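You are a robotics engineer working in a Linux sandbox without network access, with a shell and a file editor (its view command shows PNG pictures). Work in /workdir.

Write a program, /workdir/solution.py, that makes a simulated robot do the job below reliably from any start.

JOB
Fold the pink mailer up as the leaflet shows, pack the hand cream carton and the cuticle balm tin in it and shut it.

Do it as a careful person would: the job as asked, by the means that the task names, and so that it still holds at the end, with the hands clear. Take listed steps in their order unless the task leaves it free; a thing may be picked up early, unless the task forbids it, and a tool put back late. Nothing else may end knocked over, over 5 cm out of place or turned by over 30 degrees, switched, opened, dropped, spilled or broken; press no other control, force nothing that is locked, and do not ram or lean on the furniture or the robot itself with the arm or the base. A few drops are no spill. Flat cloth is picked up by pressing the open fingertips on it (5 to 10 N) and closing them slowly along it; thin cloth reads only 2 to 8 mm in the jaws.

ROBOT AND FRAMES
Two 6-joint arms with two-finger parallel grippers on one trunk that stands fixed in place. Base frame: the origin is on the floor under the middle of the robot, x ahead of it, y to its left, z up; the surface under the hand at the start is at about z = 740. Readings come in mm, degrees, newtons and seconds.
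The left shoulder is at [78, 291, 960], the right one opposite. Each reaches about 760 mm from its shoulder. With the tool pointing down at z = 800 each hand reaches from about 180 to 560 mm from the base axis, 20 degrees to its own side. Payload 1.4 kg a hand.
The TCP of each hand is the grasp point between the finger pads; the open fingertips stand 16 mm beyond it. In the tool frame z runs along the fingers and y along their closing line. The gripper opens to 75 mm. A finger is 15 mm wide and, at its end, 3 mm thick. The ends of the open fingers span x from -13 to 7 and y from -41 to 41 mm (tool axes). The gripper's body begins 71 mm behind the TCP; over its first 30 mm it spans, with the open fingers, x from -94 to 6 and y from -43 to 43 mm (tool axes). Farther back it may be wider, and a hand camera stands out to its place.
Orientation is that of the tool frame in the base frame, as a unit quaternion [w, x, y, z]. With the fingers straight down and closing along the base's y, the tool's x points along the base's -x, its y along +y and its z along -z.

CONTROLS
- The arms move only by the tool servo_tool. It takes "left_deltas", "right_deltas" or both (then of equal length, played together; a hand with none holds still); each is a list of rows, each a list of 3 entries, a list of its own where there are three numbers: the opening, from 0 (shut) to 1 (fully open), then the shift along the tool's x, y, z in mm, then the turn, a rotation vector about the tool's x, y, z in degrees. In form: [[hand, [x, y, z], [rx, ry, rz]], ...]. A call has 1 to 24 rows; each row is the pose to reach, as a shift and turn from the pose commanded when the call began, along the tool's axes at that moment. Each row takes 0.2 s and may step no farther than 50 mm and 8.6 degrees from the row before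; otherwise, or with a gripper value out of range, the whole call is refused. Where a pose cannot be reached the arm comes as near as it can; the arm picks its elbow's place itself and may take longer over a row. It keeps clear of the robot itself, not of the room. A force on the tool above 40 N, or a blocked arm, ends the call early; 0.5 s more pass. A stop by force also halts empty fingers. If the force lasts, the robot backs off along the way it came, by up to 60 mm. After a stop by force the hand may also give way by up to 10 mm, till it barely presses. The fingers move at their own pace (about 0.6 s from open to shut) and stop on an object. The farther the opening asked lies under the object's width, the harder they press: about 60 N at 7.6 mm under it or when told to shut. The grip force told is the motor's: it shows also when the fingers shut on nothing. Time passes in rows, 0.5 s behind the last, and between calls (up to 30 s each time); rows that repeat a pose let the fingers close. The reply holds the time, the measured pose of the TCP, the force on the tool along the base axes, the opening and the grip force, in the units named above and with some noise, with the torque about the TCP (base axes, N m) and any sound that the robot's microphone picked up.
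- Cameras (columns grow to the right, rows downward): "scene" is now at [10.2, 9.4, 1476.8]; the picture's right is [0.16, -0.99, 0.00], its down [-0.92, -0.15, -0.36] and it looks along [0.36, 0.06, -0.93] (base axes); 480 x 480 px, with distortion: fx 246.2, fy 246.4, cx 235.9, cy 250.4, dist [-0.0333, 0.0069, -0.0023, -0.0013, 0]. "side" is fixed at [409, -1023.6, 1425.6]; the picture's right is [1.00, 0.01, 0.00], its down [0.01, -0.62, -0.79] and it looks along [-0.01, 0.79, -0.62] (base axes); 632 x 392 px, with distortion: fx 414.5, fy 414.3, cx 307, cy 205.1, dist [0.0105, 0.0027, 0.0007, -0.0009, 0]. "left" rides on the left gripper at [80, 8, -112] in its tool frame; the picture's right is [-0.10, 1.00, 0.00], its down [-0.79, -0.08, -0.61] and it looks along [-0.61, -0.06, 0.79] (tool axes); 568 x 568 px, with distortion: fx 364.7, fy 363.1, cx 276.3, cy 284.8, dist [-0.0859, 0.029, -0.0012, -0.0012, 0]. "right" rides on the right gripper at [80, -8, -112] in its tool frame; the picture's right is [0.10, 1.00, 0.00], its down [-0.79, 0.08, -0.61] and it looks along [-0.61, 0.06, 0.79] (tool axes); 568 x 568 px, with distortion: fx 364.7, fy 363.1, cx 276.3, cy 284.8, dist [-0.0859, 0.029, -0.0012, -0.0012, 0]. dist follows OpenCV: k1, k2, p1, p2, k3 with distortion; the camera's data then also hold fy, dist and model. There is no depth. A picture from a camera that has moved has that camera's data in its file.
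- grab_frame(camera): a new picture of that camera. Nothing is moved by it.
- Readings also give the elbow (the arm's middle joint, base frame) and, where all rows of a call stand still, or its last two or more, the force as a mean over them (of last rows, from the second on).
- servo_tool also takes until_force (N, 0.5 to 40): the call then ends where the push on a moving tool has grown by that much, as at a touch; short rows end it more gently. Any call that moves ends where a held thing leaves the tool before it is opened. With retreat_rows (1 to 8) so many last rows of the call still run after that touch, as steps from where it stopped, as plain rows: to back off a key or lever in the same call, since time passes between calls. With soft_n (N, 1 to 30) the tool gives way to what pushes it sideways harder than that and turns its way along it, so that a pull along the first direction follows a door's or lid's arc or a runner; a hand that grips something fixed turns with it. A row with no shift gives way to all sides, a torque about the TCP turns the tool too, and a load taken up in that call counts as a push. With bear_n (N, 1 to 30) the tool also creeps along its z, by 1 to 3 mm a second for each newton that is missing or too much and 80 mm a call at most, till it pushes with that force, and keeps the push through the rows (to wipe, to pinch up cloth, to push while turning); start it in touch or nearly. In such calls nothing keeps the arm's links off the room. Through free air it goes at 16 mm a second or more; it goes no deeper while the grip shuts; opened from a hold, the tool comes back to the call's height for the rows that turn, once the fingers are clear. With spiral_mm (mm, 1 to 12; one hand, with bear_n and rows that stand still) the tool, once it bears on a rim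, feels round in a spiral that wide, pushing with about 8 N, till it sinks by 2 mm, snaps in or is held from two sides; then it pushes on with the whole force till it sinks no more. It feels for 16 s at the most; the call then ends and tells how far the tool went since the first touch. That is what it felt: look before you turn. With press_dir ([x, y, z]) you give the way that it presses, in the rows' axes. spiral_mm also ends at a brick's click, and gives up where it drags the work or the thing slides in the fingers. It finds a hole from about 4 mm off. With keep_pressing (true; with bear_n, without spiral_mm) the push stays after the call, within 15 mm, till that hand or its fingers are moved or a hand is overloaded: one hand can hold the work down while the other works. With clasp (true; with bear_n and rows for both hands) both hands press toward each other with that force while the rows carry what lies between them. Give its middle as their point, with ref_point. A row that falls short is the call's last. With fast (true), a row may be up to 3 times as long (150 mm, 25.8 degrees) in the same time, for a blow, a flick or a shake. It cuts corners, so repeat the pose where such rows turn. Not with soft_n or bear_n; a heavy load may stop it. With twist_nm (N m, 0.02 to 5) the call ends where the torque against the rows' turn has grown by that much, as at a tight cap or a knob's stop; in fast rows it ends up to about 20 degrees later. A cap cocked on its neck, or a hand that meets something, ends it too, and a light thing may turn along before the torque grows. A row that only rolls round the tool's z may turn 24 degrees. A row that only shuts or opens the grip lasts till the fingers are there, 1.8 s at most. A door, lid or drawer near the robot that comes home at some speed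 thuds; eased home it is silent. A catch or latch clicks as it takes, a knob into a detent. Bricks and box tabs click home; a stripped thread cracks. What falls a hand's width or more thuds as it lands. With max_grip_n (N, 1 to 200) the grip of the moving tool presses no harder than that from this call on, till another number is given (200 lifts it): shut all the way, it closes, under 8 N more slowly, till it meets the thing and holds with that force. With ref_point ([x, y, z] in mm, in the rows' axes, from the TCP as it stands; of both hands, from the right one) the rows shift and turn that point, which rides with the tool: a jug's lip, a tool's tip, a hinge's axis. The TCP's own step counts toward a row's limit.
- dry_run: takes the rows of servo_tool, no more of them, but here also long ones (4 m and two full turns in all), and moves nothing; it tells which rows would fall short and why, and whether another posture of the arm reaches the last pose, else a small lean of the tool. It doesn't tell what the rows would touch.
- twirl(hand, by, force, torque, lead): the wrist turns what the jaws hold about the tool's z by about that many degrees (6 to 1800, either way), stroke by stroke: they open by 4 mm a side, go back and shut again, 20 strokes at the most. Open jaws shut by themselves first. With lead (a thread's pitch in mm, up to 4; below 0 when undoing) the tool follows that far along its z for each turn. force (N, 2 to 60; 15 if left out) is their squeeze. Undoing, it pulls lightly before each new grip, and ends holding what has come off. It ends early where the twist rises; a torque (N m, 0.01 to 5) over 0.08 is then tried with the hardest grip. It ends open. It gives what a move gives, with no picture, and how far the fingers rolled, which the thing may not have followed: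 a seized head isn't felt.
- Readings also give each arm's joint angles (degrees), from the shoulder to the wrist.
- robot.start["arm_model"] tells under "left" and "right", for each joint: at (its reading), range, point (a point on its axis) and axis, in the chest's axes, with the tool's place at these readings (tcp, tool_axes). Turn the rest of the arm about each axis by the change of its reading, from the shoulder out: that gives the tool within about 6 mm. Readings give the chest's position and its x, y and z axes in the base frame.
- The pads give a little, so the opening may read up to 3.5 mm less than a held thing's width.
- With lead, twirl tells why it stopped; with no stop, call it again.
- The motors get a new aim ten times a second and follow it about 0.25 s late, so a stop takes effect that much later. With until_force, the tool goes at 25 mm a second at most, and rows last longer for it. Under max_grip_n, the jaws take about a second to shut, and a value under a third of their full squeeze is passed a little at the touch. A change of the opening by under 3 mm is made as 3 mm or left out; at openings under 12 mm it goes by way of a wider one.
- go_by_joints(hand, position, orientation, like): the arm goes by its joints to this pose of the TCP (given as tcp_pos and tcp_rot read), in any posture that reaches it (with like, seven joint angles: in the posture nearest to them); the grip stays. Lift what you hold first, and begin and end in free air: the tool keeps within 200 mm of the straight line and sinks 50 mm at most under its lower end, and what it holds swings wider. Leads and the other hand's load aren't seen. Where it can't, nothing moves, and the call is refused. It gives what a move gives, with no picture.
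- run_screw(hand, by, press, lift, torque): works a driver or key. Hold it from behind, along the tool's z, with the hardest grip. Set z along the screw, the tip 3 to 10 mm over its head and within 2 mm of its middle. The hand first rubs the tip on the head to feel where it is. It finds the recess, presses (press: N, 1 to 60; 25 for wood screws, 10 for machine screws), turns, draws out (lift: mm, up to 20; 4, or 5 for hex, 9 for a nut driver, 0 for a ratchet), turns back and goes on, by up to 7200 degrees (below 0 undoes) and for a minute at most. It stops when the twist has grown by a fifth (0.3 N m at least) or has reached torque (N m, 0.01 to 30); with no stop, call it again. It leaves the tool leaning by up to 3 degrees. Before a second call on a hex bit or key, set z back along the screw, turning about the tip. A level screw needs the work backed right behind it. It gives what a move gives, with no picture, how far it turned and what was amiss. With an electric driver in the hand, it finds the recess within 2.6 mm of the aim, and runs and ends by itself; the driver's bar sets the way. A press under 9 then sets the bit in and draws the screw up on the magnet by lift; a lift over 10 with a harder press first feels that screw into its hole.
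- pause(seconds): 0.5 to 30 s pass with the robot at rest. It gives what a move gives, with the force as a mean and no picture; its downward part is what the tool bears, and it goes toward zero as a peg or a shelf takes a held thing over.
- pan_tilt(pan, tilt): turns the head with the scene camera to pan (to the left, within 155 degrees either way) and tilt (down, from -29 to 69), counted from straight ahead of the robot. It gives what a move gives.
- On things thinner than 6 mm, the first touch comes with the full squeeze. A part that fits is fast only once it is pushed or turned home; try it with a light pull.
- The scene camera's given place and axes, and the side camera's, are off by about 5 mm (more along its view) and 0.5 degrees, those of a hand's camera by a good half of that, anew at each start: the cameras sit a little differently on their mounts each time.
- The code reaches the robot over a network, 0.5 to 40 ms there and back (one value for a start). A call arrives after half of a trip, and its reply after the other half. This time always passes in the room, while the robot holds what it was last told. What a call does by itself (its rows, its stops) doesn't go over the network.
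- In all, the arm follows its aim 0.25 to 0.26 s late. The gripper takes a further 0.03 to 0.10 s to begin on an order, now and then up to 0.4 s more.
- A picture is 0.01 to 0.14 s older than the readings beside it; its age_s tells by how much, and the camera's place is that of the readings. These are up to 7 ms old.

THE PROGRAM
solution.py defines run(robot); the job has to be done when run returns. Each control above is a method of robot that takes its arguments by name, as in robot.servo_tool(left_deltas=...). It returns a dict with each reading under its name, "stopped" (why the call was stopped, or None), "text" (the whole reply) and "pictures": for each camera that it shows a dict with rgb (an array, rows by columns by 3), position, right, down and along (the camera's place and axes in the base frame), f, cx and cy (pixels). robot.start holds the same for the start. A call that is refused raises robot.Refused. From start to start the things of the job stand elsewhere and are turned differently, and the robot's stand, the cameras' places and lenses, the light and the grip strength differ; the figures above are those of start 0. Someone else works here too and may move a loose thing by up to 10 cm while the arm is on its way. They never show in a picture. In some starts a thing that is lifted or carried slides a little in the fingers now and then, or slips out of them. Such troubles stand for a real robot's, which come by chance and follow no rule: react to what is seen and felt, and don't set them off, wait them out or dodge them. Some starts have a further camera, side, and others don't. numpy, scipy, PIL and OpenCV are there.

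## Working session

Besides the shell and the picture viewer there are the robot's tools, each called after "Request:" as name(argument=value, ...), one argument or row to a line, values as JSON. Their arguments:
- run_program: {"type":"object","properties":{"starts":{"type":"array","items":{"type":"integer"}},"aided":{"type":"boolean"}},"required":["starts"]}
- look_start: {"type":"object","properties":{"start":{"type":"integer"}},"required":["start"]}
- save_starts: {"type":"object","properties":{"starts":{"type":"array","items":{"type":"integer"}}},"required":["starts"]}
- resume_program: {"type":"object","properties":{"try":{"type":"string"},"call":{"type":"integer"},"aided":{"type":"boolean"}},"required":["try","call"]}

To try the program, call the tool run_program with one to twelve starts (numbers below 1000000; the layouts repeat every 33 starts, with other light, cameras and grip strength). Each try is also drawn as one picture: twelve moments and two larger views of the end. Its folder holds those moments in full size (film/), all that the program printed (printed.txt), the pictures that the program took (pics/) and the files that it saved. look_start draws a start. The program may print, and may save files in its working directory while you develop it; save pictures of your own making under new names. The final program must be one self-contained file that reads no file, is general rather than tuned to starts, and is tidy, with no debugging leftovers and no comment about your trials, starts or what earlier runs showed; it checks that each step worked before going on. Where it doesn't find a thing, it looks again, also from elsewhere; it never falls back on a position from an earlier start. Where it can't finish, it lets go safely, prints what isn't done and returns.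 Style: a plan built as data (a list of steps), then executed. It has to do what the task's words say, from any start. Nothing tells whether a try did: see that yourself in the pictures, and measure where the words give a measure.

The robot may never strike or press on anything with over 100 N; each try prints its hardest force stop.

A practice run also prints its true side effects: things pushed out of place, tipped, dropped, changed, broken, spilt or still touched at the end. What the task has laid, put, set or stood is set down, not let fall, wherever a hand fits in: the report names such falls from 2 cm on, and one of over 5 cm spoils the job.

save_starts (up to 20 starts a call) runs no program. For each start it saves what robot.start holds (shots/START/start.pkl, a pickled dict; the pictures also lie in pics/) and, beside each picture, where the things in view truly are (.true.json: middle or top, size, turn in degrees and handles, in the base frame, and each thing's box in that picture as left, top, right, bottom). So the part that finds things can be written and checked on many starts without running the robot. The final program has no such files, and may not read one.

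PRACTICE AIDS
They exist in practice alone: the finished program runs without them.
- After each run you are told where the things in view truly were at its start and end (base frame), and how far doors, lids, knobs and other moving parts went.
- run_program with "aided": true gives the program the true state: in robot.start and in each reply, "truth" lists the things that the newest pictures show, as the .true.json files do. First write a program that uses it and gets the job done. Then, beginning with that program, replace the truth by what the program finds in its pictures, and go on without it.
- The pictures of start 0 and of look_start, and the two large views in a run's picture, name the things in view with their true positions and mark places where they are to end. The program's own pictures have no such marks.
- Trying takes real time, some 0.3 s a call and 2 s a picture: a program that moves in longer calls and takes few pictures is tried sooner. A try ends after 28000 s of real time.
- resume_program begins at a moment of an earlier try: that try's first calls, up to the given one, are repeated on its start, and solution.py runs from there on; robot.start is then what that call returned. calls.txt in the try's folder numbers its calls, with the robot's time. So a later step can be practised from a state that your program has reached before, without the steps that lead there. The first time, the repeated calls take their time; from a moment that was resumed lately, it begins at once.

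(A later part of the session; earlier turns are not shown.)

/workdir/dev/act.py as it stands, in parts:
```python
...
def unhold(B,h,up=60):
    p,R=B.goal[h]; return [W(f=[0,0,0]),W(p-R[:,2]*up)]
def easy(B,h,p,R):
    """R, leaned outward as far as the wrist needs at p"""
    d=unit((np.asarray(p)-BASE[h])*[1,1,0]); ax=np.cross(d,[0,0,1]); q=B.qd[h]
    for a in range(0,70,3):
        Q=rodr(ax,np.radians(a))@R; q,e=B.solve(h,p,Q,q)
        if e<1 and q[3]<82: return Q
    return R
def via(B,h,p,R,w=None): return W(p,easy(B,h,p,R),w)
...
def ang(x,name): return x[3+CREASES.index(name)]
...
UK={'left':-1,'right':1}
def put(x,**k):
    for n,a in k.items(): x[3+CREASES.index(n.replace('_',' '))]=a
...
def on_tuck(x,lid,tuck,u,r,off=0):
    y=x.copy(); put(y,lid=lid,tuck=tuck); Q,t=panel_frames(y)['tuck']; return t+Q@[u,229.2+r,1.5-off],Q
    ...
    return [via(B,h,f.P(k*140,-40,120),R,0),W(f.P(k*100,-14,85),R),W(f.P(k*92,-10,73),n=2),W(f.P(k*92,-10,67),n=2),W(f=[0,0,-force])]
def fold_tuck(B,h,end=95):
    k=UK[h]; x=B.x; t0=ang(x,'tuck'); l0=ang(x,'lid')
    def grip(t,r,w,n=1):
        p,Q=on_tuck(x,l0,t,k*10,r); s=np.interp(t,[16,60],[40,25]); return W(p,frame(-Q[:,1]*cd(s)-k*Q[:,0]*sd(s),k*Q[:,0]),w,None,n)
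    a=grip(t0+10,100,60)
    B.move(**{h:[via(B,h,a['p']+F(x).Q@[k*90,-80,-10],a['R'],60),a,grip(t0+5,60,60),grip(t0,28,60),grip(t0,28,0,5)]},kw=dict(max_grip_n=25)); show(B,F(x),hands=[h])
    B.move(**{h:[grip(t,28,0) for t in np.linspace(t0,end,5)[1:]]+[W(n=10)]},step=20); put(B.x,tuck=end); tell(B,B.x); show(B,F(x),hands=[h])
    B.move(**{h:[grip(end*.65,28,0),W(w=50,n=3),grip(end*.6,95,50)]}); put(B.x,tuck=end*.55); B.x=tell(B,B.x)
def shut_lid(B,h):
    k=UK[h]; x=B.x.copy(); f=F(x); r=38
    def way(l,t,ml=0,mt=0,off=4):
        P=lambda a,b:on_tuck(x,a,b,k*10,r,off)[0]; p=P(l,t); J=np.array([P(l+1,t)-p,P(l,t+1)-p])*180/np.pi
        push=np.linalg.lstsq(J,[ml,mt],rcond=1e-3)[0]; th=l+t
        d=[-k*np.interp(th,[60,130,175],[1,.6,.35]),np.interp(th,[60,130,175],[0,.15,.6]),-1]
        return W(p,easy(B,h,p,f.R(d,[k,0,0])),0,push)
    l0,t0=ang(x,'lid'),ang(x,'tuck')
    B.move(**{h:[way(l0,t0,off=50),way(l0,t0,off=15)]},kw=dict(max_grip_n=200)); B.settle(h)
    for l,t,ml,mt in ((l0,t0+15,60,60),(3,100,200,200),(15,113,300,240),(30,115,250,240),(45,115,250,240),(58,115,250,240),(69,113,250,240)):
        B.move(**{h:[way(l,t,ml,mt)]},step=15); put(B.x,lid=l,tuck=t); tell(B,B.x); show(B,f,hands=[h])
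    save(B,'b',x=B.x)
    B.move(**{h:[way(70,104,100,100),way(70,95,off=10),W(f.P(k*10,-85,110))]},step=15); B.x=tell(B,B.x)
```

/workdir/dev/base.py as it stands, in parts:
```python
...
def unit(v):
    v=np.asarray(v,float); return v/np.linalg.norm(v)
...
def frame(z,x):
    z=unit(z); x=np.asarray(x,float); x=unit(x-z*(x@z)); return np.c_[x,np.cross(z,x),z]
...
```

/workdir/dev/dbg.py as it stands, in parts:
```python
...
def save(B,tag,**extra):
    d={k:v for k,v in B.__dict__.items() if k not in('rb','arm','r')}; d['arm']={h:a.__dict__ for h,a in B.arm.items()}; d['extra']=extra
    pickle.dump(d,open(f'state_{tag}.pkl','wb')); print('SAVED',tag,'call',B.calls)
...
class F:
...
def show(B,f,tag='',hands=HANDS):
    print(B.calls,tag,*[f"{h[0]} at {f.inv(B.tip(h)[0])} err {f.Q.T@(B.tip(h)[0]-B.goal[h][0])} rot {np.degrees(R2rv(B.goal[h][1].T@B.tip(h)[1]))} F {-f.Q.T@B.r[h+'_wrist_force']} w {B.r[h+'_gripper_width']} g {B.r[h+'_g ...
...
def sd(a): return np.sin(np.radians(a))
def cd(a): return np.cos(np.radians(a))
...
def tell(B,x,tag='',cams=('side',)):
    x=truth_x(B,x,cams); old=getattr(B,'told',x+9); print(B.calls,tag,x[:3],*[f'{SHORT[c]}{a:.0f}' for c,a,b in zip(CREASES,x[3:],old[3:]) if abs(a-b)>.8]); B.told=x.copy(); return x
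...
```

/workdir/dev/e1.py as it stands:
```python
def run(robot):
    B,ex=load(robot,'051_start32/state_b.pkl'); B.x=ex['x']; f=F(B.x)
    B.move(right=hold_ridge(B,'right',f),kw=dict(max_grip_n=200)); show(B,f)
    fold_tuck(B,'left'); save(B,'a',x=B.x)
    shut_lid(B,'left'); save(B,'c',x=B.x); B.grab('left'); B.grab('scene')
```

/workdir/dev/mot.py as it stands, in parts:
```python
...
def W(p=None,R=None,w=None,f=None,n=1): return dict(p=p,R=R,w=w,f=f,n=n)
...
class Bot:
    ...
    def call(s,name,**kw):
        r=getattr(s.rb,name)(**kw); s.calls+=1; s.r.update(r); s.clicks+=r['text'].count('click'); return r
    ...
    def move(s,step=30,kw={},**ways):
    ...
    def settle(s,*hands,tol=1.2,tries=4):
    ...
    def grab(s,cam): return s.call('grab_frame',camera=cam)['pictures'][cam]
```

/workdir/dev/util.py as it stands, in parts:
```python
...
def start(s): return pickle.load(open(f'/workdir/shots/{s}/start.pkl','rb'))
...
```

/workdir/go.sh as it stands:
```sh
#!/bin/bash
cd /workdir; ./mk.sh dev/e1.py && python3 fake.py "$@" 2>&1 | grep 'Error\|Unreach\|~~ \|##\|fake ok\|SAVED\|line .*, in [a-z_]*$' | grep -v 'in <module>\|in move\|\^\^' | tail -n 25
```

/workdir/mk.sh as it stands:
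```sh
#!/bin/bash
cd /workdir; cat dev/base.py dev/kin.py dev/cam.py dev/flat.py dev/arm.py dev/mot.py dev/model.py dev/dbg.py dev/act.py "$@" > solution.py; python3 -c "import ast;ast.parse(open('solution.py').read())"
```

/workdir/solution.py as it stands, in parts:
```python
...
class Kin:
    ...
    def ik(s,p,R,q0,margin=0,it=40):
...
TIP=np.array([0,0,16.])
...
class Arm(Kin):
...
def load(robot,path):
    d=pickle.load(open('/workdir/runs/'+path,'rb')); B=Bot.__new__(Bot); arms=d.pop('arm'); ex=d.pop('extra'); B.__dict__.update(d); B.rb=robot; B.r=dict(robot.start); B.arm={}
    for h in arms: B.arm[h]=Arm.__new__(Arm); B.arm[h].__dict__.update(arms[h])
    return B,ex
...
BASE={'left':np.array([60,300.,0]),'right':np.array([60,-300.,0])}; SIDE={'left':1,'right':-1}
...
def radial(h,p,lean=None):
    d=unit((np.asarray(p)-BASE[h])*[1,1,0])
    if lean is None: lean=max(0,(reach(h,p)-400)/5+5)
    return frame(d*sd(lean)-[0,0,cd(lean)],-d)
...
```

```bash
cd /workdir; cat > /tmp/t.py <<'E'
exec(open('/workdir/solution.py').read())
st=pickle.load(open('/workdir/shots/32/start.pkl','rb')); A=Arm(st,'left'); print(A.rng.T)
for z in (60,120,180,240):
  for r in (300,400,500,600):
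    p=BASE['left']+[r*.8,-r*.6,740+z]; ok=[]; q=np.array([37,50,60,70,90,0.])
    for l in range(-40,131,5):
        R=radial('left',p,l); q,e=A.ik(p-R@TIP,R,q,1.5)
        if e<1: ok.append(l)
    print(z,r,ok[0],ok[-1],end=' | ')
  print()
E
python3 /tmp/t.py
```

```text
[[-148.  -88.    2.  -88.    2. -118.]
 [ 173.  118.  175.   88.  178.  118.]]
60 300 -30 55 | 60 400 -15 70 | Traceback (most recent call last):
  File "/tmp/t.py", line 9, in <module>
    print(z,r,ok[0],ok[-1],end=' | ')
              ~~^^^
IndexError: list index out of range
```

```bash
cd /workdir; cat > /tmp/t.py <<'E'
exec(open('/workdir/solution.py').read())
st=pickle.load(open('/workdir/shots/32/start.pkl','rb')); A=Arm(st,'left')
for z in (60,120,180,240):
  for r in (300,400,500,600):
    p=BASE['left']+[r*.8,-r*.6,740+z]; ok=[]
    for l in range(-40,131,5):
        R=radial('left',p,l); q,e=A.ik(p-R@TIP,R,np.array([37,50,60,70-l,90,0.]),1.5,100)
        if e<1: ok.append(l)
    print(z,r,ok[:1],ok[-1:],end=' | ')
  print()
E
python3 /tmp/t.py
```

```text
60 300 [-30] [55] | 60 400 [-15] [70] | 60 500 [5] [80] | 60 600 [30] [90] | 
120 300 [-25] [60] | 120 400 [-10] [75] | 120 500 [10] [85] | 120 600 [30] [90] | 
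180 300 [-15] [70] | 180 400 [0] [85] | 180 500 [15] [90] | 180 600 [35] [90] | 
240 300 [0] [80] | 240 400 [10] [90] | 240 500 [20] [90] | 240 600 [40] [90] | 
```

```bash
cd /workdir; sed -i 's/def fold_tuck(B,h,end=95)/def fold_tuck(B,h,end=80)/' dev/act.py; ./go.sh 32 051_start32/state_b.pkl
```

```text
SAVED a call 313
SAVED b call 325
SAVED c call 326
fake ok, calls 328 time 34
   ~~ 312 l finger/tuck -1
   ~~ 313 l finger/tuck -1
   ~~ 319 l finger/tuck 3
   ~~ 320 l finger/tuck -1
```

Request:
resume_program(
  try="runs/051_start32",
  call=308,
  aided=true,
)

```text
start 32: the program ran to its end; ended at 547 s after 30 calls; force stops 0; side effects: ac box flap is still touched; ac box right roll is still touched; picture: runs/052_start32/film.png
truly, at the start (base frame, mm): pink mailer middle [424.0, -33.0, 741.0], turned -81.0 degrees; hand cream carton middle [510.0, 248.0, 750.0], turned -178.0 degrees; pink mailer inside top [427.0, -32.0, 743.0], turned -81.0 degrees; cuticle balm tin middle [546.0, -325.0, 749.0], turned -139.0 degrees; pink mailer left inner wall middle [393.0, 159.0, 741.0], turned to 0.0 degrees (shut 90.0, open 0.0); pink mailer right inner wall middle [454.0, -224.0, 741.0], turned to 0.0 degrees (shut 90.0, open 0.0); pink mailer left wall top middle [399.0, 125.0, 741.0], turned to 0.0 degrees (shut 90.0, open 0.0); pink mailer right wall top middle [448.0, -191.0, 741.0], turned to 0.0 degrees (shut 90.0, open 0.0); pink mailer right front ear middle [356.0, -160.0, 741.0], turned to -0.0 degrees (shut 90.0, open 0.0)
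truly, at the end (base frame, mm): pink mailer middle [432.0, -32.0, 741.0], turned -86.0 degrees; hand cream carton middle [426.0, 4.0, 753.0], turned -176.0 degrees; pink mailer inside top [436.0, -32.0, 743.0], turned -86.0 degrees; cuticle balm tin middle [435.0, -58.0, 752.0], turned -134.0 degrees; pink mailer right wall top middle [438.0, -121.0, 805.0], turned to 79.2 degrees (shut 90.0, open 0.0); pink mailer right lid wing middle [433.0, -112.0, 810.0], turned to 95.0 degrees (shut 90.0, open 0.0); pink mailer tuck flap middle [363.0, -37.0, 850.0], turned to 40.9 degrees (shut 90.0, open 0.0); pink mailer right outer wall middle [438.0, -125.0, 773.0], turned to 90.4 degrees (shut 90.0, open 0.0); pink mailer right inner wall middle [438.0, -118.0, 775.0], turned to 100.0 degrees (shut 90.0, open 0.0); pink mailer right front ear middle [407.0, -124.0, 772.0], turned to 90.0 degrees (shut 90.0, open 0.0); pink mailer front wall middle [375.0, -36.0, 773.0], turned to 89.6 degrees (shut 90.0, open 0.0); pink mailer lid middle [439.0, -32.0, 830.0], turned to 60.8 degrees (shut 90.0, open 0.0); pink mailer left lid wing middle [422.0, 47.0, 810.0], turned to 96.1 degrees (shut 90.0, open 0.0); pink mailer left wall top middle [426.0, 58.0, 805.0], turned to 83.1 degrees (shut 90.0, open 0.0); pink mailer left front ear middle [394.0, 56.0, 772.0], turned to 89.5 degrees (shut 90.0, open 0.0); pink mailer back wall middle [488.0, -28.0, 773.0], turned to 91.2 degrees (shut 90.0, open 0.0)
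truly, parts that move: pink mailer left inner wall turns from 90 (shut) to 0 (open) degrees: 0 at the start, 0 to 96.2 on the way, 96.2 at the end; pink mailer right inner wall turns from 90 (shut) to 0 (open) degrees: 0 at the start, 0 to 100 on the way, 100 at the end; pink mailer left wall top turns from 90 (shut) to 0 (open) degrees: 0 at the start, 0 to 84 on the way, 83.1 at the end; pink mailer right wall top turns from 90 (shut) to 0 (open) degrees: 0 at the start, 0 to 79.6 on the way, 79.2 at the end; pink mailer right front ear turns from 90 (shut) to 0 (open) degrees: -0 at the start, -0 to 90 on the way, 90 at the end; pink mailer left front ear turns from 90 (shut) to 0 (open) degrees: 89.5 at the start, 89.5 to 89.5 on the way, 89.5 at the end; pink mailer right outer wall turns from 90 (shut) to 0 (open) degrees: 89.6 at the start, 89.6 to 90.4 on the way, 90.4 at the end; pink mailer left outer wall turns from 90 (shut) to 0 (open) degrees: 89.6 at the start, 89.6 to 89.6 on the way, 89.6 at the end
309  l at [-201.9  -58.2  140. ] err [-1.9  1.8 -0. ] rot [-0.1 -0.3  0.3] F [ 0.1 -1.6  1. ] w 0.0 g 0.0 r at [ 95.8 -12.1  63.5] err [ 3.8 -2.1 -3.5] rot [1.2 0.3 0.1] F [ -0.3  -1.3 -22.5] w 0.0 g 0.1
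311  l at [-10.8  57.5 201.3] err [-0.8  2.6 -0.1] rot [-0.2  0.1  0. ] F [ 0.1  2.2 -0.5] w 2.5 g 23.8
313  [432.9 -27.2 274.3] lid-0 tuck79
313  l at [ -9.1  33.8 182.8] err [ 0.9 -0.2  2.8] rot [-0.3 -0.4  0.8] F [ 1.9  0.8 -3.4] w 2.5 g 24.2
315  [432.9 -27.2 274.3] tuck42
SAVED a call 315
322  [432.9 -27.2 274.3] back91 lid4 tuck47
322  l at [-13.5  31.1 193.2] err [-3.5  0.5 -5.8] rot [ 0.   1.  -0.4] F [-2.1 -5.6 -1.9] w 0.0 g 42.9
324  [432.9 -27.2 274.3] lid16 tuck42
324  l at [-17.3  22.9 171.7] err [-7.3  8.3  1.8] rot [-1.8  1.3 -0.2] F [-0.  -4.4 -8.5] w 0.0 g 42.5
326  [432.9 -27.2 274.3] lid33
326  l at [-17.8  -4.1 157.3] err [-7.8 -1.4  6.4] rot [-0.5  1.2 -0.5] F [ 1.8  1.7 -9. ] w 0.0 g 42.0
328  [432.9 -27.2 274.3] back89 lid65
328  l at [-18.3 -39.3 114.8] err [ -8.3 -17.3 -16.8] rot [ 4.1  2.  -0.8] F [-3.9  0.1 -4. ] w 0.0 g 41.9
330  [432.9 -27.2 274.3] lid60
330  l at [-20.8 -18.  110.4] err [-10.8  18.6   1.7] rot [-3.4  1.9 -0.6] F [-2.3 -3.7 -1.3] w 0.0 g 42.3
332  [432.9 -27.2 274.3] lid68
332  l at [-18.3 -18.9  96.5] err [-8.3 25.1  9.9] rot [-5.1  1.6 -1. ] F [ 0.8 -0.9 -5. ] w 0.0 g 42.1
334  [432.9 -27.2 274.3] lid76
334  l at [-15.7 -18.4  83.8] err [-5.7 29.3 16.9] rot [-6.5  1.6 -1. ] F [ 0.2 -0.8 -3.7] w 0.0 g 42.1
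SAVED b call 334
336  [432.9 -27.2 274.3] back91 lid61
SAVED c call 336
```

```bash
cd /workdir
python3 - <<'E'
s=open('dev/act.py').read(); s=s[:s.index('def fold_tuck')]
s+='''def shut_lid(B,h):
    k=UK[h]; x=B.x.copy(); f=F(x); t0=ang(x,'tuck'); l0=ang(x,'lid'); r=36
    def tool(b,s): return f.R([-k*sd(s),cd(s)*sd(b),-cd(s)*cd(b)],[k,0,0])
    def grip(t,r,w,n=1): return W(on_tuck(x,l0,t,k*10,r)[0],tool(l0+t,np.interp(l0+t,[16,60],[40,25])),w,None,n)
    a=grip(t0+10,100,60)
    B.move(**{h:[via(B,h,a['p']+f.Q@[k*90,-80,-10],a['R'],60),a,grip(t0+5,70,60),grip(t0,r-4,60),grip(t0,r-4,0,5)]},kw=dict(max_grip_n=25)); show(B,F(x),hands=[h])
    B.move(**{h:[grip(t,r-4,0) for t in np.linspace(t0,80,5)[1:]]+[W(n=10)]},step=20); put(B.x,tuck=80); tell(B,B.x); show(B,F(x),hands=[h])
    def way(l,t,b,ml=0,mt=0,off=2,w=36,s=15):
        P=lambda a,b:on_tuck(x,a,b,k*10,r,off)[0]; p=P(l,t); J=np.array([P(l+1,t)-p,P(l,t+1)-p])*180/np.pi
        R=tool(b,s); y=R[:,1]*np.sign(R[:,1]@f.Q@[0,cd(b),sd(b)])
        return W(p-y*(w/2+1.5),R,w,np.linalg.lstsq(J,[ml,mt],rcond=1e-3)[0])
    B.move(**{h:[way(l0,84,78,100,150,w=12,s=25),way(l0,90,72,100,180,w=24,s=22)]},step=10); tell(B,B.x); show(B,f,hands=[h])
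    for l,t,b,ml,mt in ((2,100,60,100,200),(5,113,50,120,240),(30,115,45,150,240),(45,115,40,150,240),(58,115,38,150,240),(70,113,38,150,240)):
        B.move(**{h:[way(l,t,b,ml,mt)]},step=15); put(B.x,lid=l,tuck=t); tell(B,B.x); show(B,f,hands=[h])
        if l==5: B.call('pause',seconds=5); save(B,'a',x=B.x)
    save(B,'b',x=B.x)
    B.move(**{h:[way(72,104,38,100,100),way(70,98,38,off=6),W(f.P(k*10,-100,100))]},step=15); B.x=tell(B,B.x)
'''
open('dev/act.py','w').write(s)
E
cat > dev/e1.py <<'E'
def run(robot):
    B,ex=load(robot,'052_start32/state_a.pkl'); B.x=ex['x']; f=F(B.x)
    shut_lid(B,'left'); save(B,'c',x=B.x); B.grab('left'); B.grab('scene')
E
./go.sh 32 052_start32/state_a.pkl
```

```text
SAVED a call 321
SAVED b call 325
SAVED c call 326
fake ok, calls 328 time 18
   ~~ 317 l finger/tuck -0
   ~~ 319 l finger/tuck 1
```

Request:
resume_program(
  try="runs/052_start32",
  call=315,
  aided=true,
)

```text
start 32: the program ran to its end; ended at 558 s after 22 calls; force stops 0; side effects: ac box right side is still touched; ac box right roll is still touched; picture: runs/053_start32/film.png
truly, at the start (base frame, mm): pink mailer middle [424.0, -33.0, 741.0], turned -81.0 degrees; hand cream carton middle [510.0, 248.0, 750.0], turned -178.0 degrees; pink mailer inside top [427.0, -32.0, 743.0], turned -81.0 degrees; cuticle balm tin middle [546.0, -325.0, 749.0], turned -139.0 degrees; pink mailer left inner wall middle [393.0, 159.0, 741.0], turned to 0.0 degrees (shut 90.0, open 0.0); pink mailer right inner wall middle [454.0, -224.0, 741.0], turned to 0.0 degrees (shut 90.0, open 0.0); pink mailer left wall top middle [399.0, 125.0, 741.0], turned to 0.0 degrees (shut 90.0, open 0.0); pink mailer right wall top middle [448.0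, -191.0, 741.0], turned to 0.0 degrees (shut 90.0, open 0.0); pink mailer right front ear middle [356.0, -160.0, 741.0], turned to -0.0 degrees (shut 90.0, open 0.0)
truly, at the end (base frame, mm): pink mailer middle [413.0, -28.0, 742.0], turned -75.0 degrees; hand cream carton middle [400.0, 7.0, 753.0], turned -165.0 degrees; pink mailer inside top [416.0, -27.0, 743.0], turned -75.0 degrees; cuticle balm tin middle [421.0, -53.0, 752.0], turned -123.0 degrees; pink mailer right wall top middle [436.0, -115.0, 805.0], turned to 79.1 degrees (shut 90.0, open 0.0); pink mailer right outer wall middle [437.0, -118.0, 773.0], turned to 89.7 degrees (shut 90.0, open 0.0); pink mailer right inner wall middle [435.0, -112.0, 775.0], turned to 100.1 degrees (shut 90.0, open 0.0); pink mailer right front ear middle [405.0, -123.0, 772.0], turned to 89.5 degrees (shut 90.0, open 0.0); pink mailer right lid wing middle [464.0, -97.0, 860.0], turned to 94.9 degrees (shut 90.0, open 0.0); pink mailer front wall middle [358.0, -43.0, 773.0], turned to 89.2 degrees (shut 90.0, open 0.0); pink mailer left front ear middle [359.0, 51.0, 772.0], turned to 89.5 degrees (shut 90.0, open 0.0); pink mailer left wall top middle [389.0, 59.0, 805.0], turned to 83.3 degrees (shut 90.0, open 0.0); pink mailer left lid wing middle [423.0, 57.0, 860.0], turned to 95.8 degrees (shut 90.0, open 0.0); pink mailer left inner wall middle [390.0, 55.0, 774.0], turned to 96.0 degrees (shut 90.0, open 0.0); pink mailer lid middle [466.0, -14.0, 860.0], turned to -0.0 degrees (shut 90.0, open 0.0); pink mailer left outer wall middle [388.0, 62.0, 773.0], turned to 89.6 degrees (shut 90.0, open 0.0)
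truly, parts that move: pink mailer left inner wall turns from 90 (shut) to 0 (open) degrees: 0 at the start, 0 to 96 on the way, 96 at the end; pink mailer right inner wall turns from 90 (shut) to 0 (open) degrees: 0 at the start, 0 to 100.1 on the way, 100.1 at the end; pink mailer left wall top turns from 90 (shut) to 0 (open) degrees: 0 at the start, 0 to 83.5 on the way, 83.3 at the end; pink mailer right wall top turns from 90 (shut) to 0 (open) degrees: 0 at the start, 0 to 79.2 on the way, 79.1 at the end; pink mailer right front ear turns from 90 (shut) to 0 (open) degrees: -0 at the start, -0 to 90.1 on the way, 89.5 at the end; pink mailer right lid wing turns from 90 (shut) to 0 (open) degrees: 95.1 at the start, 94.9 to 95.1 on the way, 94.9 at the end; pink mailer right outer wall turns from 90 (shut) to 0 (open) degrees: 89.7 at the start, 89.7 to 90.3 on the way, 89.7 at the end; pink mailer left lid wing turns from 90 (shut) to 0 (open) degrees: 96.3 at the start, 95.8 to 96.3 on the way, 95.8 at the end
316  l at [-11.8  40.7 196.3] err [-1.8  1.8 -2.2] rot [ 0.4  0.2 -0. ] F [ 0.4  0.6 -1.4] w 2.5 g 24.6
318  [432.9 -27.2 274.3] lid1 tuck79
318  l at [ -9.3  27.5 182. ] err [ 0.7 -0.8  1.6] rot [-0.1 -0.4  0.5] F [ 1.4  0.9 -2.9] w 2.5 g 24.3
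320  [432.9 -27.2 274.3] lid3 tuck78
320  l at [ -9.6  20.5 167.2] err [0.4 1.  3.1] rot [-0.5  0.4  0.1] F [ 2.   1.6 -3.6] w 24.5 g 2.6
322  [432.9 -27.2 274.3] lid5 tuck90
322  l at [-10.4  12.  156.5] err [-0.4  2.9  4.4] rot [-0.8  0.1 -0.2] F [ 0.5  1.4 -3.2] w 36.0 g 2.3
324  [432.9 -27.2 274.3] lid8 tuck116
324  l at [ -9.7   4.8 144.3] err [0.3 1.4 0.1] rot [-0.5 -0.   0.1] F [ 0.1  1.5 -3. ] w 36.0 g 1.6
SAVED a call 325
327  [432.9 -27.2 274.3] lid-0 tuck85
327  l at [-17.8 -25.3 119.8] err [-7.8  7.6  1.6] rot [-1.1  1.4 -0.4] F [ 0.9 -0.7 -1.2] w 35.6 g 0.0
329  [432.9 -27.2 274.3] tuck115
329  l at [-22.1 -38.5  91.5] err [-12.1  10.4  -5.9] rot [-1.   2.5 -0. ] F [ 2.6  1.2 -1.1] w 35.6 g 0.0
331  [432.9 -27.2 274.3]
331  l at [-19.9 -39.5  79.9] err [-9.9 17.7  3.6] rot [-3.   2.3 -0.9] F [ 1.3 -1.  -2.6] w 35.6 g 0.1
333  [432.9 -27.2 274.3] tuck113
333  l at [-16.  -33.7  73.5] err [-6.  27.5 18.3] rot [-6.1  1.5 -2. ] F [-0.6 -0.9 -3.1] w 35.6 g 0.0
SAVED b call 333
335  [413.9 -23.2 285.3]
SAVED c call 335
```

```bash
cd /workdir
python3 - <<'E'
s=open('dev/act.py').read()
s=s.replace("def grip(t,r,w,n=1): return W(on_tuck(x,l0,t,k*10,r)[0],tool(l0+t,np.interp(l0+t,[16,60],[40,25])),w,None,n)","def grip(t,r,w,n=1,l=l0): return W(on_tuck(x,l,t,k*10,r)[0],tool(l+t,np.interp(l+t,[16,60],[40,25])),w,None,n)")
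s=s.replace("""    B.move(**{h:[grip(t,r-4,0) for t in np.linspace(t0,80,5)[1:]]+[W(n=10)]},step=20); put""","""    B.move(**{h:[grip(t0+(20-t0)*l/55,r-4,0,l=l) for l in (15,30,45,55)]+[W(n=4)]},step=20); put(B.x,lid=55); tell(B,B.x); show(B,F(x),hands=[h])
    l0=8; B.move(**{h:[grip(80-l,r-4,0,l=l) for l in (45,30,18,l0)]+[W(n=4)]},step=20); put(B.x,lid=8); put""")
s=s.replace("way(l0,84,78,100,150,w=12,s=25),way(l0,90,72,100,180,w=24,s=22)","way(l0,78,78,50,150,w=12,s=25),way(l0,88,72,50,180,w=24,s=22)")
s=s.replace("((2,100,60,100,200),(5,113,50,120,240),(30,115,45,150,240)","((10,100,60,50,200),(13,113,50,50,240),(30,115,45,100,240)").replace("if l==5: B.call('pause',seconds=5); save","if l==13: save")
open('dev/act.py','w').write(s)
E
./go.sh 32 052_start32/state_a.pkl
```

```text
SAVED a call 321
SAVED b call 325
SAVED c call 326
fake ok, calls 328 time 20
```

Request:
resume_program(
  try="runs/052_start32",
  call=315,
  aided=true,
)

```text
start 32: the program ran to its end; ended at 555 s after 24 calls; force stops 0; side effects: ac box lid is still touched; picture: runs/054_start32/film.png
truly, at the start (base frame, mm): pink mailer middle [424.0, -33.0, 741.0], turned -81.0 degrees; hand cream carton middle [510.0, 248.0, 750.0], turned -178.0 degrees; pink mailer inside top [427.0, -32.0, 743.0], turned -81.0 degrees; cuticle balm tin middle [546.0, -325.0, 749.0], turned -139.0 degrees; pink mailer left inner wall middle [393.0, 159.0, 741.0], turned to 0.0 degrees (shut 90.0, open 0.0); pink mailer right inner wall middle [454.0, -224.0, 741.0], turned to 0.0 degrees (shut 90.0, open 0.0); pink mailer left wall top middle [399.0, 125.0, 741.0], turned to 0.0 degrees (shut 90.0, open 0.0); pink mailer right wall top middle [448.0, -191.0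, 741.0], turned to 0.0 degrees (shut 90.0, open 0.0); pink mailer right front ear middle [356.0, -160.0, 741.0], turned to -0.0 degrees (shut 90.0, open 0.0)
truly, at the end (base frame, mm): pink mailer middle [358.0, -33.0, 741.0], turned -73.0 degrees; hand cream carton middle [345.0, 2.0, 753.0], turned -163.0 degrees; cuticle balm tin middle [367.0, -57.0, 752.0], turned -121.0 degrees; pink mailer tuck flap middle [307.0, -48.0, 886.0], turned to 24.5 degrees (shut 90.0, open 0.0); pink mailer lid middle [372.0, -28.0, 841.0], turned to 46.9 degrees (shut 90.0, open 0.0); pink mailer right front ear middle [354.0, -128.0, 772.0], turned to 89.5 degrees (shut 90.0, open 0.0); pink mailer right outer wall middle [386.0, -122.0, 773.0], turned to 89.7 degrees (shut 90.0, open 0.0); pink mailer right inner wall middle [384.0, -115.0, 775.0], turned to 100.1 degrees (shut 90.0, open 0.0); pink mailer right wall top middle [385.0, -119.0, 805.0], turned to 79.1 degrees (shut 90.0, open 0.0); pink mailer left lid wing middle [333.0, 43.0, 824.0], turned to 96.1 degrees (shut 90.0, open 0.0); pink mailer right lid wing middle [380.0, -109.0, 824.0], turned to 95.0 degrees (shut 90.0, open 0.0); pink mailer front wall middle [304.0, -49.0, 773.0], turned to 89.6 degrees (shut 90.0, open 0.0); pink mailer left wall top middle [331.0, 54.0, 805.0], turned to 82.0 degrees (shut 90.0, open 0.0); pink mailer left inner wall middle [332.0, 50.0, 774.0], turned to 97.3 degrees (shut 90.0, open 0.0); pink mailer left front ear middle [301.0, 44.0, 772.0], turned to 89.5 degrees (shut 90.0, open 0.0); pink mailer left outer wall middle [330.0, 57.0, 773.0], turned to 89.6 degrees (shut 90.0, open 0.0)
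truly, parts that move: pink mailer left inner wall turns from 90 (shut) to 0 (open) degrees: 0 at the start, 0 to 97.3 on the way, 97.3 at the end; pink mailer right inner wall turns from 90 (shut) to 0 (open) degrees: 0 at the start, 0 to 100.1 on the way, 100.1 at the end; pink mailer left wall top turns from 90 (shut) to 0 (open) degrees: 0 at the start, 0 to 83.4 on the way, 82 at the end; pink mailer right wall top turns from 90 (shut) to 0 (open) degrees: 0 at the start, 0 to 79.2 on the way, 79.1 at the end; pink mailer right front ear turns from 90 (shut) to 0 (open) degrees: -0 at the start, -0 to 90 on the way, 89.5 at the end; pink mailer right outer wall turns from 90 (shut) to 0 (open) degrees: 89.7 at the start, 89.7 to 90.4 on the way, 89.7 at the end; pink mailer right lid wing turns from 90 (shut) to 0 (open) degrees: 95.1 at the start, 95 to 95.1 on the way, 95 at the end; pink mailer right back ear turns from 90 (shut) to 0 (open) degrees: 89.5 at the start, 89.5 to 90.1 on the way, 89.5 at the end
316  l at [-11.4  40.7 196.7] err [-1.4  1.9 -1.7] rot [ 0.2  0.2 -0. ] F [ 0.5  0.8 -1.4] w 2.5 g 24.6
318  [420.9 -23.2 281.3] back91 lid39 tuck38
318  l at [ -9.7 -58.7 154.2] err [ 0.3  4.  17.1] rot [-2.9  0.7 -0.6] F [ 0.4  0.1 -5.2] w 2.5 g 24.3
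320  [420.9 -23.2 281.3] back88 lid5 tuck78
320  l at [-13.6  10.9 181.8] err [-3.6 -0.7  2.6] rot [-0.7  1.   0. ] F [ 4.   4.1 -1.4] w 2.5 g 24.1
322  [420.9 -23.2 281.3] lid16 tuck59
322  l at [-12.1   4.1 161.6] err [-2.1  1.2  2.5] rot [-0.8  0.6 -0.3] F [ 0.9  0.9 -3.2] w 24.5 g 1.7
324  [420.9 -23.2 281.3] back90 lid24 tuck43
324  l at [-12.9  -2.2 146.8] err [-2.9  2.9  1. ] rot [-0.5  0.4 -0.3] F [ 1.  -0.3 -2.3] w 36.4 g 1.1
326  [420.9 -23.2 281.3] back90 lid29 tuck41
326  l at [-13.8  -6.5 134.3] err [-3.8  2.9 -3.2] rot [-0.3  0.7 -0.2] F [-0.4  1.9 -2.1] w 36.4 g 1.7
SAVED a call 326
328  [420.9 -23.2 281.3] back89 lid36 tuck36
328  l at [-13.1 -20.6 123.8] err [-3.1 12.4  5.6] rot [-2.2  0.5 -1. ] F [ 2.   0.9 -2.6] w 36.4 g 0.9
330  [420.9 -23.2 281.3] lid41
330  l at [-11.8 -27.6 117.7] err [-1.8 21.3 20.3] rot [-5.7  0.5 -1.7] F [ 3.8  2.2 -5.5] w 36.4 g 0.8
332  [420.9 -23.2 281.3] lid51 tuck30
332  l at [-10.  -33.3 100.5] err [ 0.  23.9 24.2] rot [-7.3  1.1 -1.1] F [ 0.1  2.5 -5. ] w 36.4 g 2.8
334  [420.9 -23.2 281.3] lid54
334  l at [ -8.7 -30.6  93.7] err [ 1.3 30.6 38.5] rot [-9.7  1.  -1.5] F [ 2.9  3.5 -9. ] w 37.1 g 6.8
SAVED b call 334
  !! 335 ['stopped in row 8 (left hand): the held thing left the tool; the commanded pose is now the measured one']
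337  [358.9 -28.2 287.3] lid47 tuck24
SAVED c call 337
```

```bash
cd /workdir
cat >> dev/act.py <<'E'
def tuck_way(B,h,x,l,t,r,ml=0,mt=0,off=3,u=25):
    k=UK[h]; f=F(x); P=lambda a,b:on_tuck(x,a,b,-k*u,r,off)[0]; p=P(l,t); J=np.array([P(l+1,t)-p,P(l,t+1)-p])*180/np.pi; th=l+t
    d=[-k*np.interp(th,[60,130,175],[.9,.6,.4]),np.interp(th,[60,130,175],[.1,.35,.75]),-1]
    return W(p,easy(B,h,p,f.R(d,[k,0,0])),0,np.linalg.lstsq(J,[ml,mt],rcond=1e-3)[0])
def break_lid(B,h):
    x=B.x.copy(); f=F(x); t=ang(x,'tuck'); k=UK[h]
    def way(l,off=4,push=0):
        p,Q=on_tuck(x,l,0,-k*35,-14,off); R=f.R([-k*1.1,np.interp(l,[0,60],[-.45,0]),-.75],[0,-1,-.5])
        return W(p,easy(B,h,p,R),0,Q[:,2]*push)
    a=way(0,25); B.move(**{h:[W(a['p']+f.Q@[k*60,-30,50],a['R'],0),W(a['p']+[0,0,35]),a]})
    for l in (15,30,50,65): B.move(**{h:[way(l,4,2)]},step=15); tell(B,B.x); show(B,f,hands=[h])
    B.call('pause',seconds=3); B.move(**{h:[way(45),way(30,15),W(way(30,15)['p']+[0,0,30])]}); B.x=tell(B,B.x)
def insert(B,h):
    x=B.x.copy(); f=F(x); l0,t0=ang(x,'lid'),ang(x,'tuck'); k=UK[h]; way=lambda *a,**kw:tuck_way(B,h,x,*a,**kw)
    B.move(**{h:[way(l0,t0,30,off=45),way(l0,t0,38,off=12)]}); B.settle(h)
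    for l,t,ml,mt in ((l0,t0+12,0,100),(l0+2,100,50,180),(max(l0+4,45),112,100,220),(58,114,120,220),(71,112,150,220)):
        B.move(**{h:[way(l,t,38,ml,mt)]},step=15); tell(B,B.x); show(B,f,hands=[h])
    save(B,'b',x=B.x)
    B.move(**{h:[way(72,102,36,100,100),way(70,96,20,off=10),W(f.P(-k*25,-75,130))]},step=15); B.x=tell(B,B.x)
E
cat > dev/e1.py <<'E'
def run(robot):
    B,ex=load(robot,'053_start32/state_a.pkl'); B.x=ex['x']; f=F(B.x); p,R=B.goal['left']
    B.move(left=[W(p+f.Q@[0,-5,25],f=[0,0,0]),W(p+f.Q@[0,-30,50]),W(p+f.Q@[-30,-30,100],w=0)],kw=dict(max_grip_n=200)); put(B.x,lid=0,tuck=70); B.x=tell(B,B.x)
    break_lid(B,'left')
    if 'FAKE' in globals(): put(B.x,lid=38)
    save(B,'a',x=B.x)
    insert(B,'left'); save(B,'c',x=B.x); B.grab('left'); B.grab('scene')
E
./go.sh 32 053_start32/state_a.pkl
```

```text
    r=R(); G['run'](r); print('fake ok, calls',r.n,'time',round(r.t))
  File "<string>", line 628, in run
  File "<string>", line 615, in break_lid
Unreachable: ('left', array([518.5, -55.9, 934.9]), array([21.4, 68.2, 26.8, 57.3, 25.1, -1.4]), np.float64(8.578143617603347))
```

```bash
cd /workdir; python3 - <<'E'
s=open('dev/act.py').read()
a=s.index('def break_lid'); b=s.index('def insert')
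s=s[:a]+'''def break_lid(B,h):
    x=B.x.copy(); f=F(x); l0,t0=ang(x,'lid'),ang(x,'tuck'); k=UK[h]; way=lambda *a,**kw:tuck_way(B,h,x,*a,**kw)
    B.move(**{h:[way(l0,t0,16,off=35),way(l0,t0,16,off=10)]}); B.settle(h)
    for l,t,ml,mt in ((l0,t0+10,100,80),(15,t0+10,450,110),(30,t0+8,400,110),(50,t0+5,250,80),(62,t0,250,60)):
        B.move(**{h:[way(l,t,16,ml,mt)]},step=15); tell(B,B.x); show(B,f,hands=[h])
    B.call('pause',seconds=3); B.move(**{h:[way(40,t0,16),way(30,t0,16,off=30)]}); B.x=tell(B,B.x)
'''+s[b:]
open('dev/act.py','w').write(s)
E
./go.sh 32 053_start32/state_a.pkl
```

```text
SAVED a call 338
SAVED b call 348
SAVED c call 349
fake ok, calls 351 time 25
   ~~ 333 l finger/tuck -1
   ~~ 334 l finger/tuck -1
   ~~ 345 l finger/tuck -1
   ~~ 346 l finger/tuck -1
   ~~ 347 l finger/tuck -1
   ~~ 348 l finger/tuck -1 bar/tuck 1
   ~~ 349 l finger/tuck 4
```

Request:
resume_program(
  try="runs/053_start32",
  call=325,
  aided=true,
)

```text
start 32: the program ran to its end; ended at 579 s after 36 calls; force stops 0; side effects: ac box right roll is still touched; picture: runs/055_start32/film.png
truly, at the start (base frame, mm): pink mailer middle [424.0, -33.0, 741.0], turned -81.0 degrees; hand cream carton middle [510.0, 248.0, 750.0], turned -178.0 degrees; pink mailer inside top [427.0, -32.0, 743.0], turned -81.0 degrees; cuticle balm tin middle [546.0, -325.0, 749.0], turned -139.0 degrees; pink mailer left inner wall middle [393.0, 159.0, 741.0], turned to 0.0 degrees (shut 90.0, open 0.0); pink mailer right inner wall middle [454.0, -224.0, 741.0], turned to 0.0 degrees (shut 90.0, open 0.0); pink mailer left wall top middle [399.0, 125.0, 741.0], turned to 0.0 degrees (shut 90.0, open 0.0); pink mailer right wall top middle [448.0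, -191.0, 741.0], turned to 0.0 degrees (shut 90.0, open 0.0); pink mailer right front ear middle [356.0, -160.0, 741.0], turned to -0.0 degrees (shut 90.0, open 0.0)
truly, at the end (base frame, mm): pink mailer middle [432.0, -32.0, 741.0], turned -86.0 degrees; hand cream carton middle [426.0, 4.0, 753.0], turned -175.0 degrees; pink mailer inside top [436.0, -32.0, 743.0], turned -86.0 degrees; cuticle balm tin middle [435.0, -58.0, 752.0], turned -134.0 degrees; pink mailer right wall top middle [438.0, -121.0, 805.0], turned to 79.2 degrees (shut 90.0, open 0.0); pink mailer right lid wing middle [448.0, -111.0, 842.0], turned to 95.0 degrees (shut 90.0, open 0.0); pink mailer right outer wall middle [439.0, -125.0, 773.0], turned to 90.4 degrees (shut 90.0, open 0.0); pink mailer right inner wall middle [438.0, -118.0, 775.0], turned to 100.1 degrees (shut 90.0, open 0.0); pink mailer right front ear middle [407.0, -124.0, 772.0], turned to 90.0 degrees (shut 90.0, open 0.0); pink mailer tuck flap middle [409.0, -34.0, 898.0], turned to 68.8 degrees (shut 90.0, open 0.0); pink mailer front wall middle [375.0, -36.0, 773.0], turned to 89.7 degrees (shut 90.0, open 0.0); pink mailer lid middle [463.0, -30.0, 853.0], turned to 28.9 degrees (shut 90.0, open 0.0); pink mailer back wall middle [488.0, -28.0, 773.0], turned to 89.3 degrees (shut 90.0, open 0.0); pink mailer left lid wing middle [437.0, 48.0, 842.0], turned to 95.8 degrees (shut 90.0, open 0.0); pink mailer left wall top middle [425.0, 58.0, 805.0], turned to 83.2 degrees (shut 90.0, open 0.0); pink mailer left inner wall middle [425.0, 54.0, 774.0], turned to 96.1 degrees (shut 90.0, open 0.0)
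truly, parts that move: pink mailer left inner wall turns from 90 (shut) to 0 (open) degrees: 0 at the start, 0 to 96.1 on the way, 96.1 at the end; pink mailer right inner wall turns from 90 (shut) to 0 (open) degrees: 0 at the start, 0 to 100.1 on the way, 100.1 at the end; pink mailer left wall top turns from 90 (shut) to 0 (open) degrees: 0 at the start, 0 to 83.4 on the way, 83.2 at the end; pink mailer right wall top turns from 90 (shut) to 0 (open) degrees: 0 at the start, 0 to 79.2 on the way, 79.2 at the end; pink mailer right front ear turns from 90 (shut) to 0 (open) degrees: -0 at the start, -0 to 90.1 on the way, 90 at the end; pink mailer right outer wall turns from 90 (shut) to 0 (open) degrees: 89.7 at the start, 89.7 to 90.4 on the way, 90.4 at the end; pink mailer right lid wing turns from 90 (shut) to 0 (open) degrees: 95.1 at the start, 95 to 95.1 on the way, 95 at the end; pink mailer right back ear turns from 90 (shut) to 0 (open) degrees: 89.5 at the start, 89.5 to 90.1 on the way, 90.1 at the end
327  [432.9 -27.2 274.3] lid2 tuck68
332  [432.9 -27.2 274.3] lid4 tuck99
332  l at [ 21.8  36.4 175.1] err [-3.2  0.  -4.8] rot [ 0.6  0.9 -0.8] F [-3.4 -4.4 -8.7] w 0.0 g 43.0
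334  [432.9 -27.2 274.3] lid28 tuck92
334  l at [ 20.4  -6.6 159.3] err [ -4.6 -16.9 -12.9] rot [ 3.4  1.5 -1.3] F [-3.  -2.1 -5.5] w 0.0 g 43.2
336  [432.9 -27.2 274.3] lid44 tuck85
336  l at [ 21.3 -31.  140.2] err [ -3.7 -14.9 -17.1] rot [ 3.2  1.6 -0.6] F [-4.6 -1.6 -4.9] w 0.0 g 43.2
338  [432.9 -27.2 274.3] lid54 tuck84
338  l at [ 21.8 -42.6 124.2] err [-3.2  1.2 -3.7] rot [0.1 0.6 0.1] F [-2.9 -0.6 -1.7] w 0.0 g 43.2
340  [432.9 -27.2 274.3] lid63 tuck79
340  l at [ 22.3 -51.6 107.9] err [-2.7  3.9  0.9] rot [-0.9  0.6 -0.1] F [ 1.1  1.5 -4. ] w 0.0 g 43.4
343  [432.9 -27.2 274.3] lid35 tuck68
SAVED a call 343
349  [432.9 -27.2 274.3] back90 tuck86
349  l at [ 23.  -37.3 140. ] err [-2.   7.9  1.3] rot [-1.4  0.5 -0.2] F [ 0.4  1.5 -4.1] w 0.0 g 42.8
351  [432.9 -27.2 274.3] lid40 tuck106
351  l at [ 23.5 -34.6 123.8] err [-1.5  5.7 -0.2] rot [-1.1  0.4  0.2] F [-0.1  1.6 -3. ] w 0.0 g 43.3
353  [432.9 -27.2 274.3] lid38 tuck119
353  l at [ 22.  -32.9 105. ] err [-3.   7.9 -1.3] rot [-1.3  0.6  0. ] F [-1.2  0.6 -2.5] w 0.0 g 43.0
355  [432.9 -27.2 274.3] lid29 tuck70
355  l at [ 13.5 -27.7  86.4] err [-11.5  18.7   3.1] rot [-3.   2.3 -0.8] F [ 2.2  0.7 -0.8] w 0.0 g 43.5
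357  [432.9 -27.2 274.3] tuck69
357  l at [ 17.4 -26.1  70.7] err [-7.6 23.2 10.7] rot [-4.6  1.8 -1.4] F [ 0.5 -0.6 -2.2] w 0.0 g 43.0
SAVED b call 357
359  [432.9 -27.2 274.3]
SAVED c call 359
```

```bash
cd /workdir
python3 - <<'E'
s=open('dev/act.py').read()
a=s.index('def tuck_way')
s=s[:a]+'''def vee(B,h,x,l,t,a,r,ml=0,mt=0,off=2,up=0,s=15):
    k=UK[h]; f=F(x); A,QA=on_tuck(x,l,0,-k*20,-a,off); C,QC=on_tuck(x,l,t,-k*20,r,off); y=unit(A-C); u=f.Q[:,0]
    d=np.cross(y,u); R=frame(d*cd(s)-k*u*sd(s),k*u); fc=mt/r; fa=max(0,ml-fc*(r+109.5*cd(t)))/(109.5-a)
    return W((A+C)/2-d*up,R,np.linalg.norm(A-C),fa*QA[:,2]+fc*QC[:,2])
def insert(B,h):
    x=B.x.copy(); f=F(x); l0,t0=ang(x,'lid'),ang(x,'tuck'); k=UK[h]; way=lambda *a,**kw:vee(B,h,x,*a,**kw)
    def hook(l,b,ml=0,w=72,a=20,off=2,up=0):
        T,Q=on_tuck(x,l,0,-k*20,0,off); m=max(l,b); R=f.R([-k*sd(25),cd(25)*sd(b),-cd(25)*cd(b)],[k,0,0])
        return W(T+f.Q@[0,a*sd(m)-w/2*cd(b),-a*cd(m)-w/2*sd(b)+up],R,w,Q[:,2]*ml/(109.5-a))
    B.move(**{h:[hook(l0,15,off=14,up=45),hook(l0,12,off=10)]}); B.settle(h); tell(B,B.x)
    B.move(**{h:[hook(45,2,120,60),hook(55,-2,180,58)]},step=15); tell(B,B.x); show(B,f,hands=[h])
    for l,t,a,r,ml,mt in ((55,t0+12,20,38,180,110),(55,98,21,35,180,160),(56,112,22,33,180,190),(64,112,22,32,200,190),(73,110,22,31,230,190)):
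        B.move(**{h:[way(l,t,a,r,ml,mt)]},step=15); tell(B,B.x); show(B,f,hands=[h])
    save(B,'b',x=B.x)
    B.move(**{h:[hook(74,42,230,46,22),hook(82,36,260,56,22),hook(91,30,700,60,22),W(n=3)]},step=15); tell(B,B.x); show(B,f,hands=[h])
    B.call('pause',seconds=8); B.move(**{h:[hook(90,30,0,60,22),hook(90,30,0,60,22,up=70)]}); B.x=tell(B,B.x)
'''
open('dev/act.py','w').write(s)
E
cat > dev/e1.py <<'E'
def run(robot):
    B,ex=load(robot,'055_start32/state_a.pkl'); B.x=ex['x']; f=F(B.x)
    insert(B,'left'); B.move(right=unhold(B,'right',90)); B.call('pause',seconds=10); B.x=tell(B,B.x); save(B,'c',x=B.x); B.grab('left'); B.grab('scene')
E
./go.sh 32 055_start32/state_a.pkl
```

```text
SAVED b call 354
SAVED c call 359
fake ok, calls 361 time 17
   ~~ 349 l finger/lid -1 finger/tuck 2
   ~~ 350 l finger/lid -1 finger/tuck -1
   ~~ 351 l finger/lid 4 finger/tuck -1
   ~~ 352 l finger/tuck -1
   ~~ 353 l finger/tuck -1
   ~~ 354 l finger/tuck -1
   ~~ 355 l finger/tuck -1 bar/tuck -3 rail/tuck -1
   ~~ 357 l finger/tuck -1 bar/tuck -3 rail/tuck -1
```

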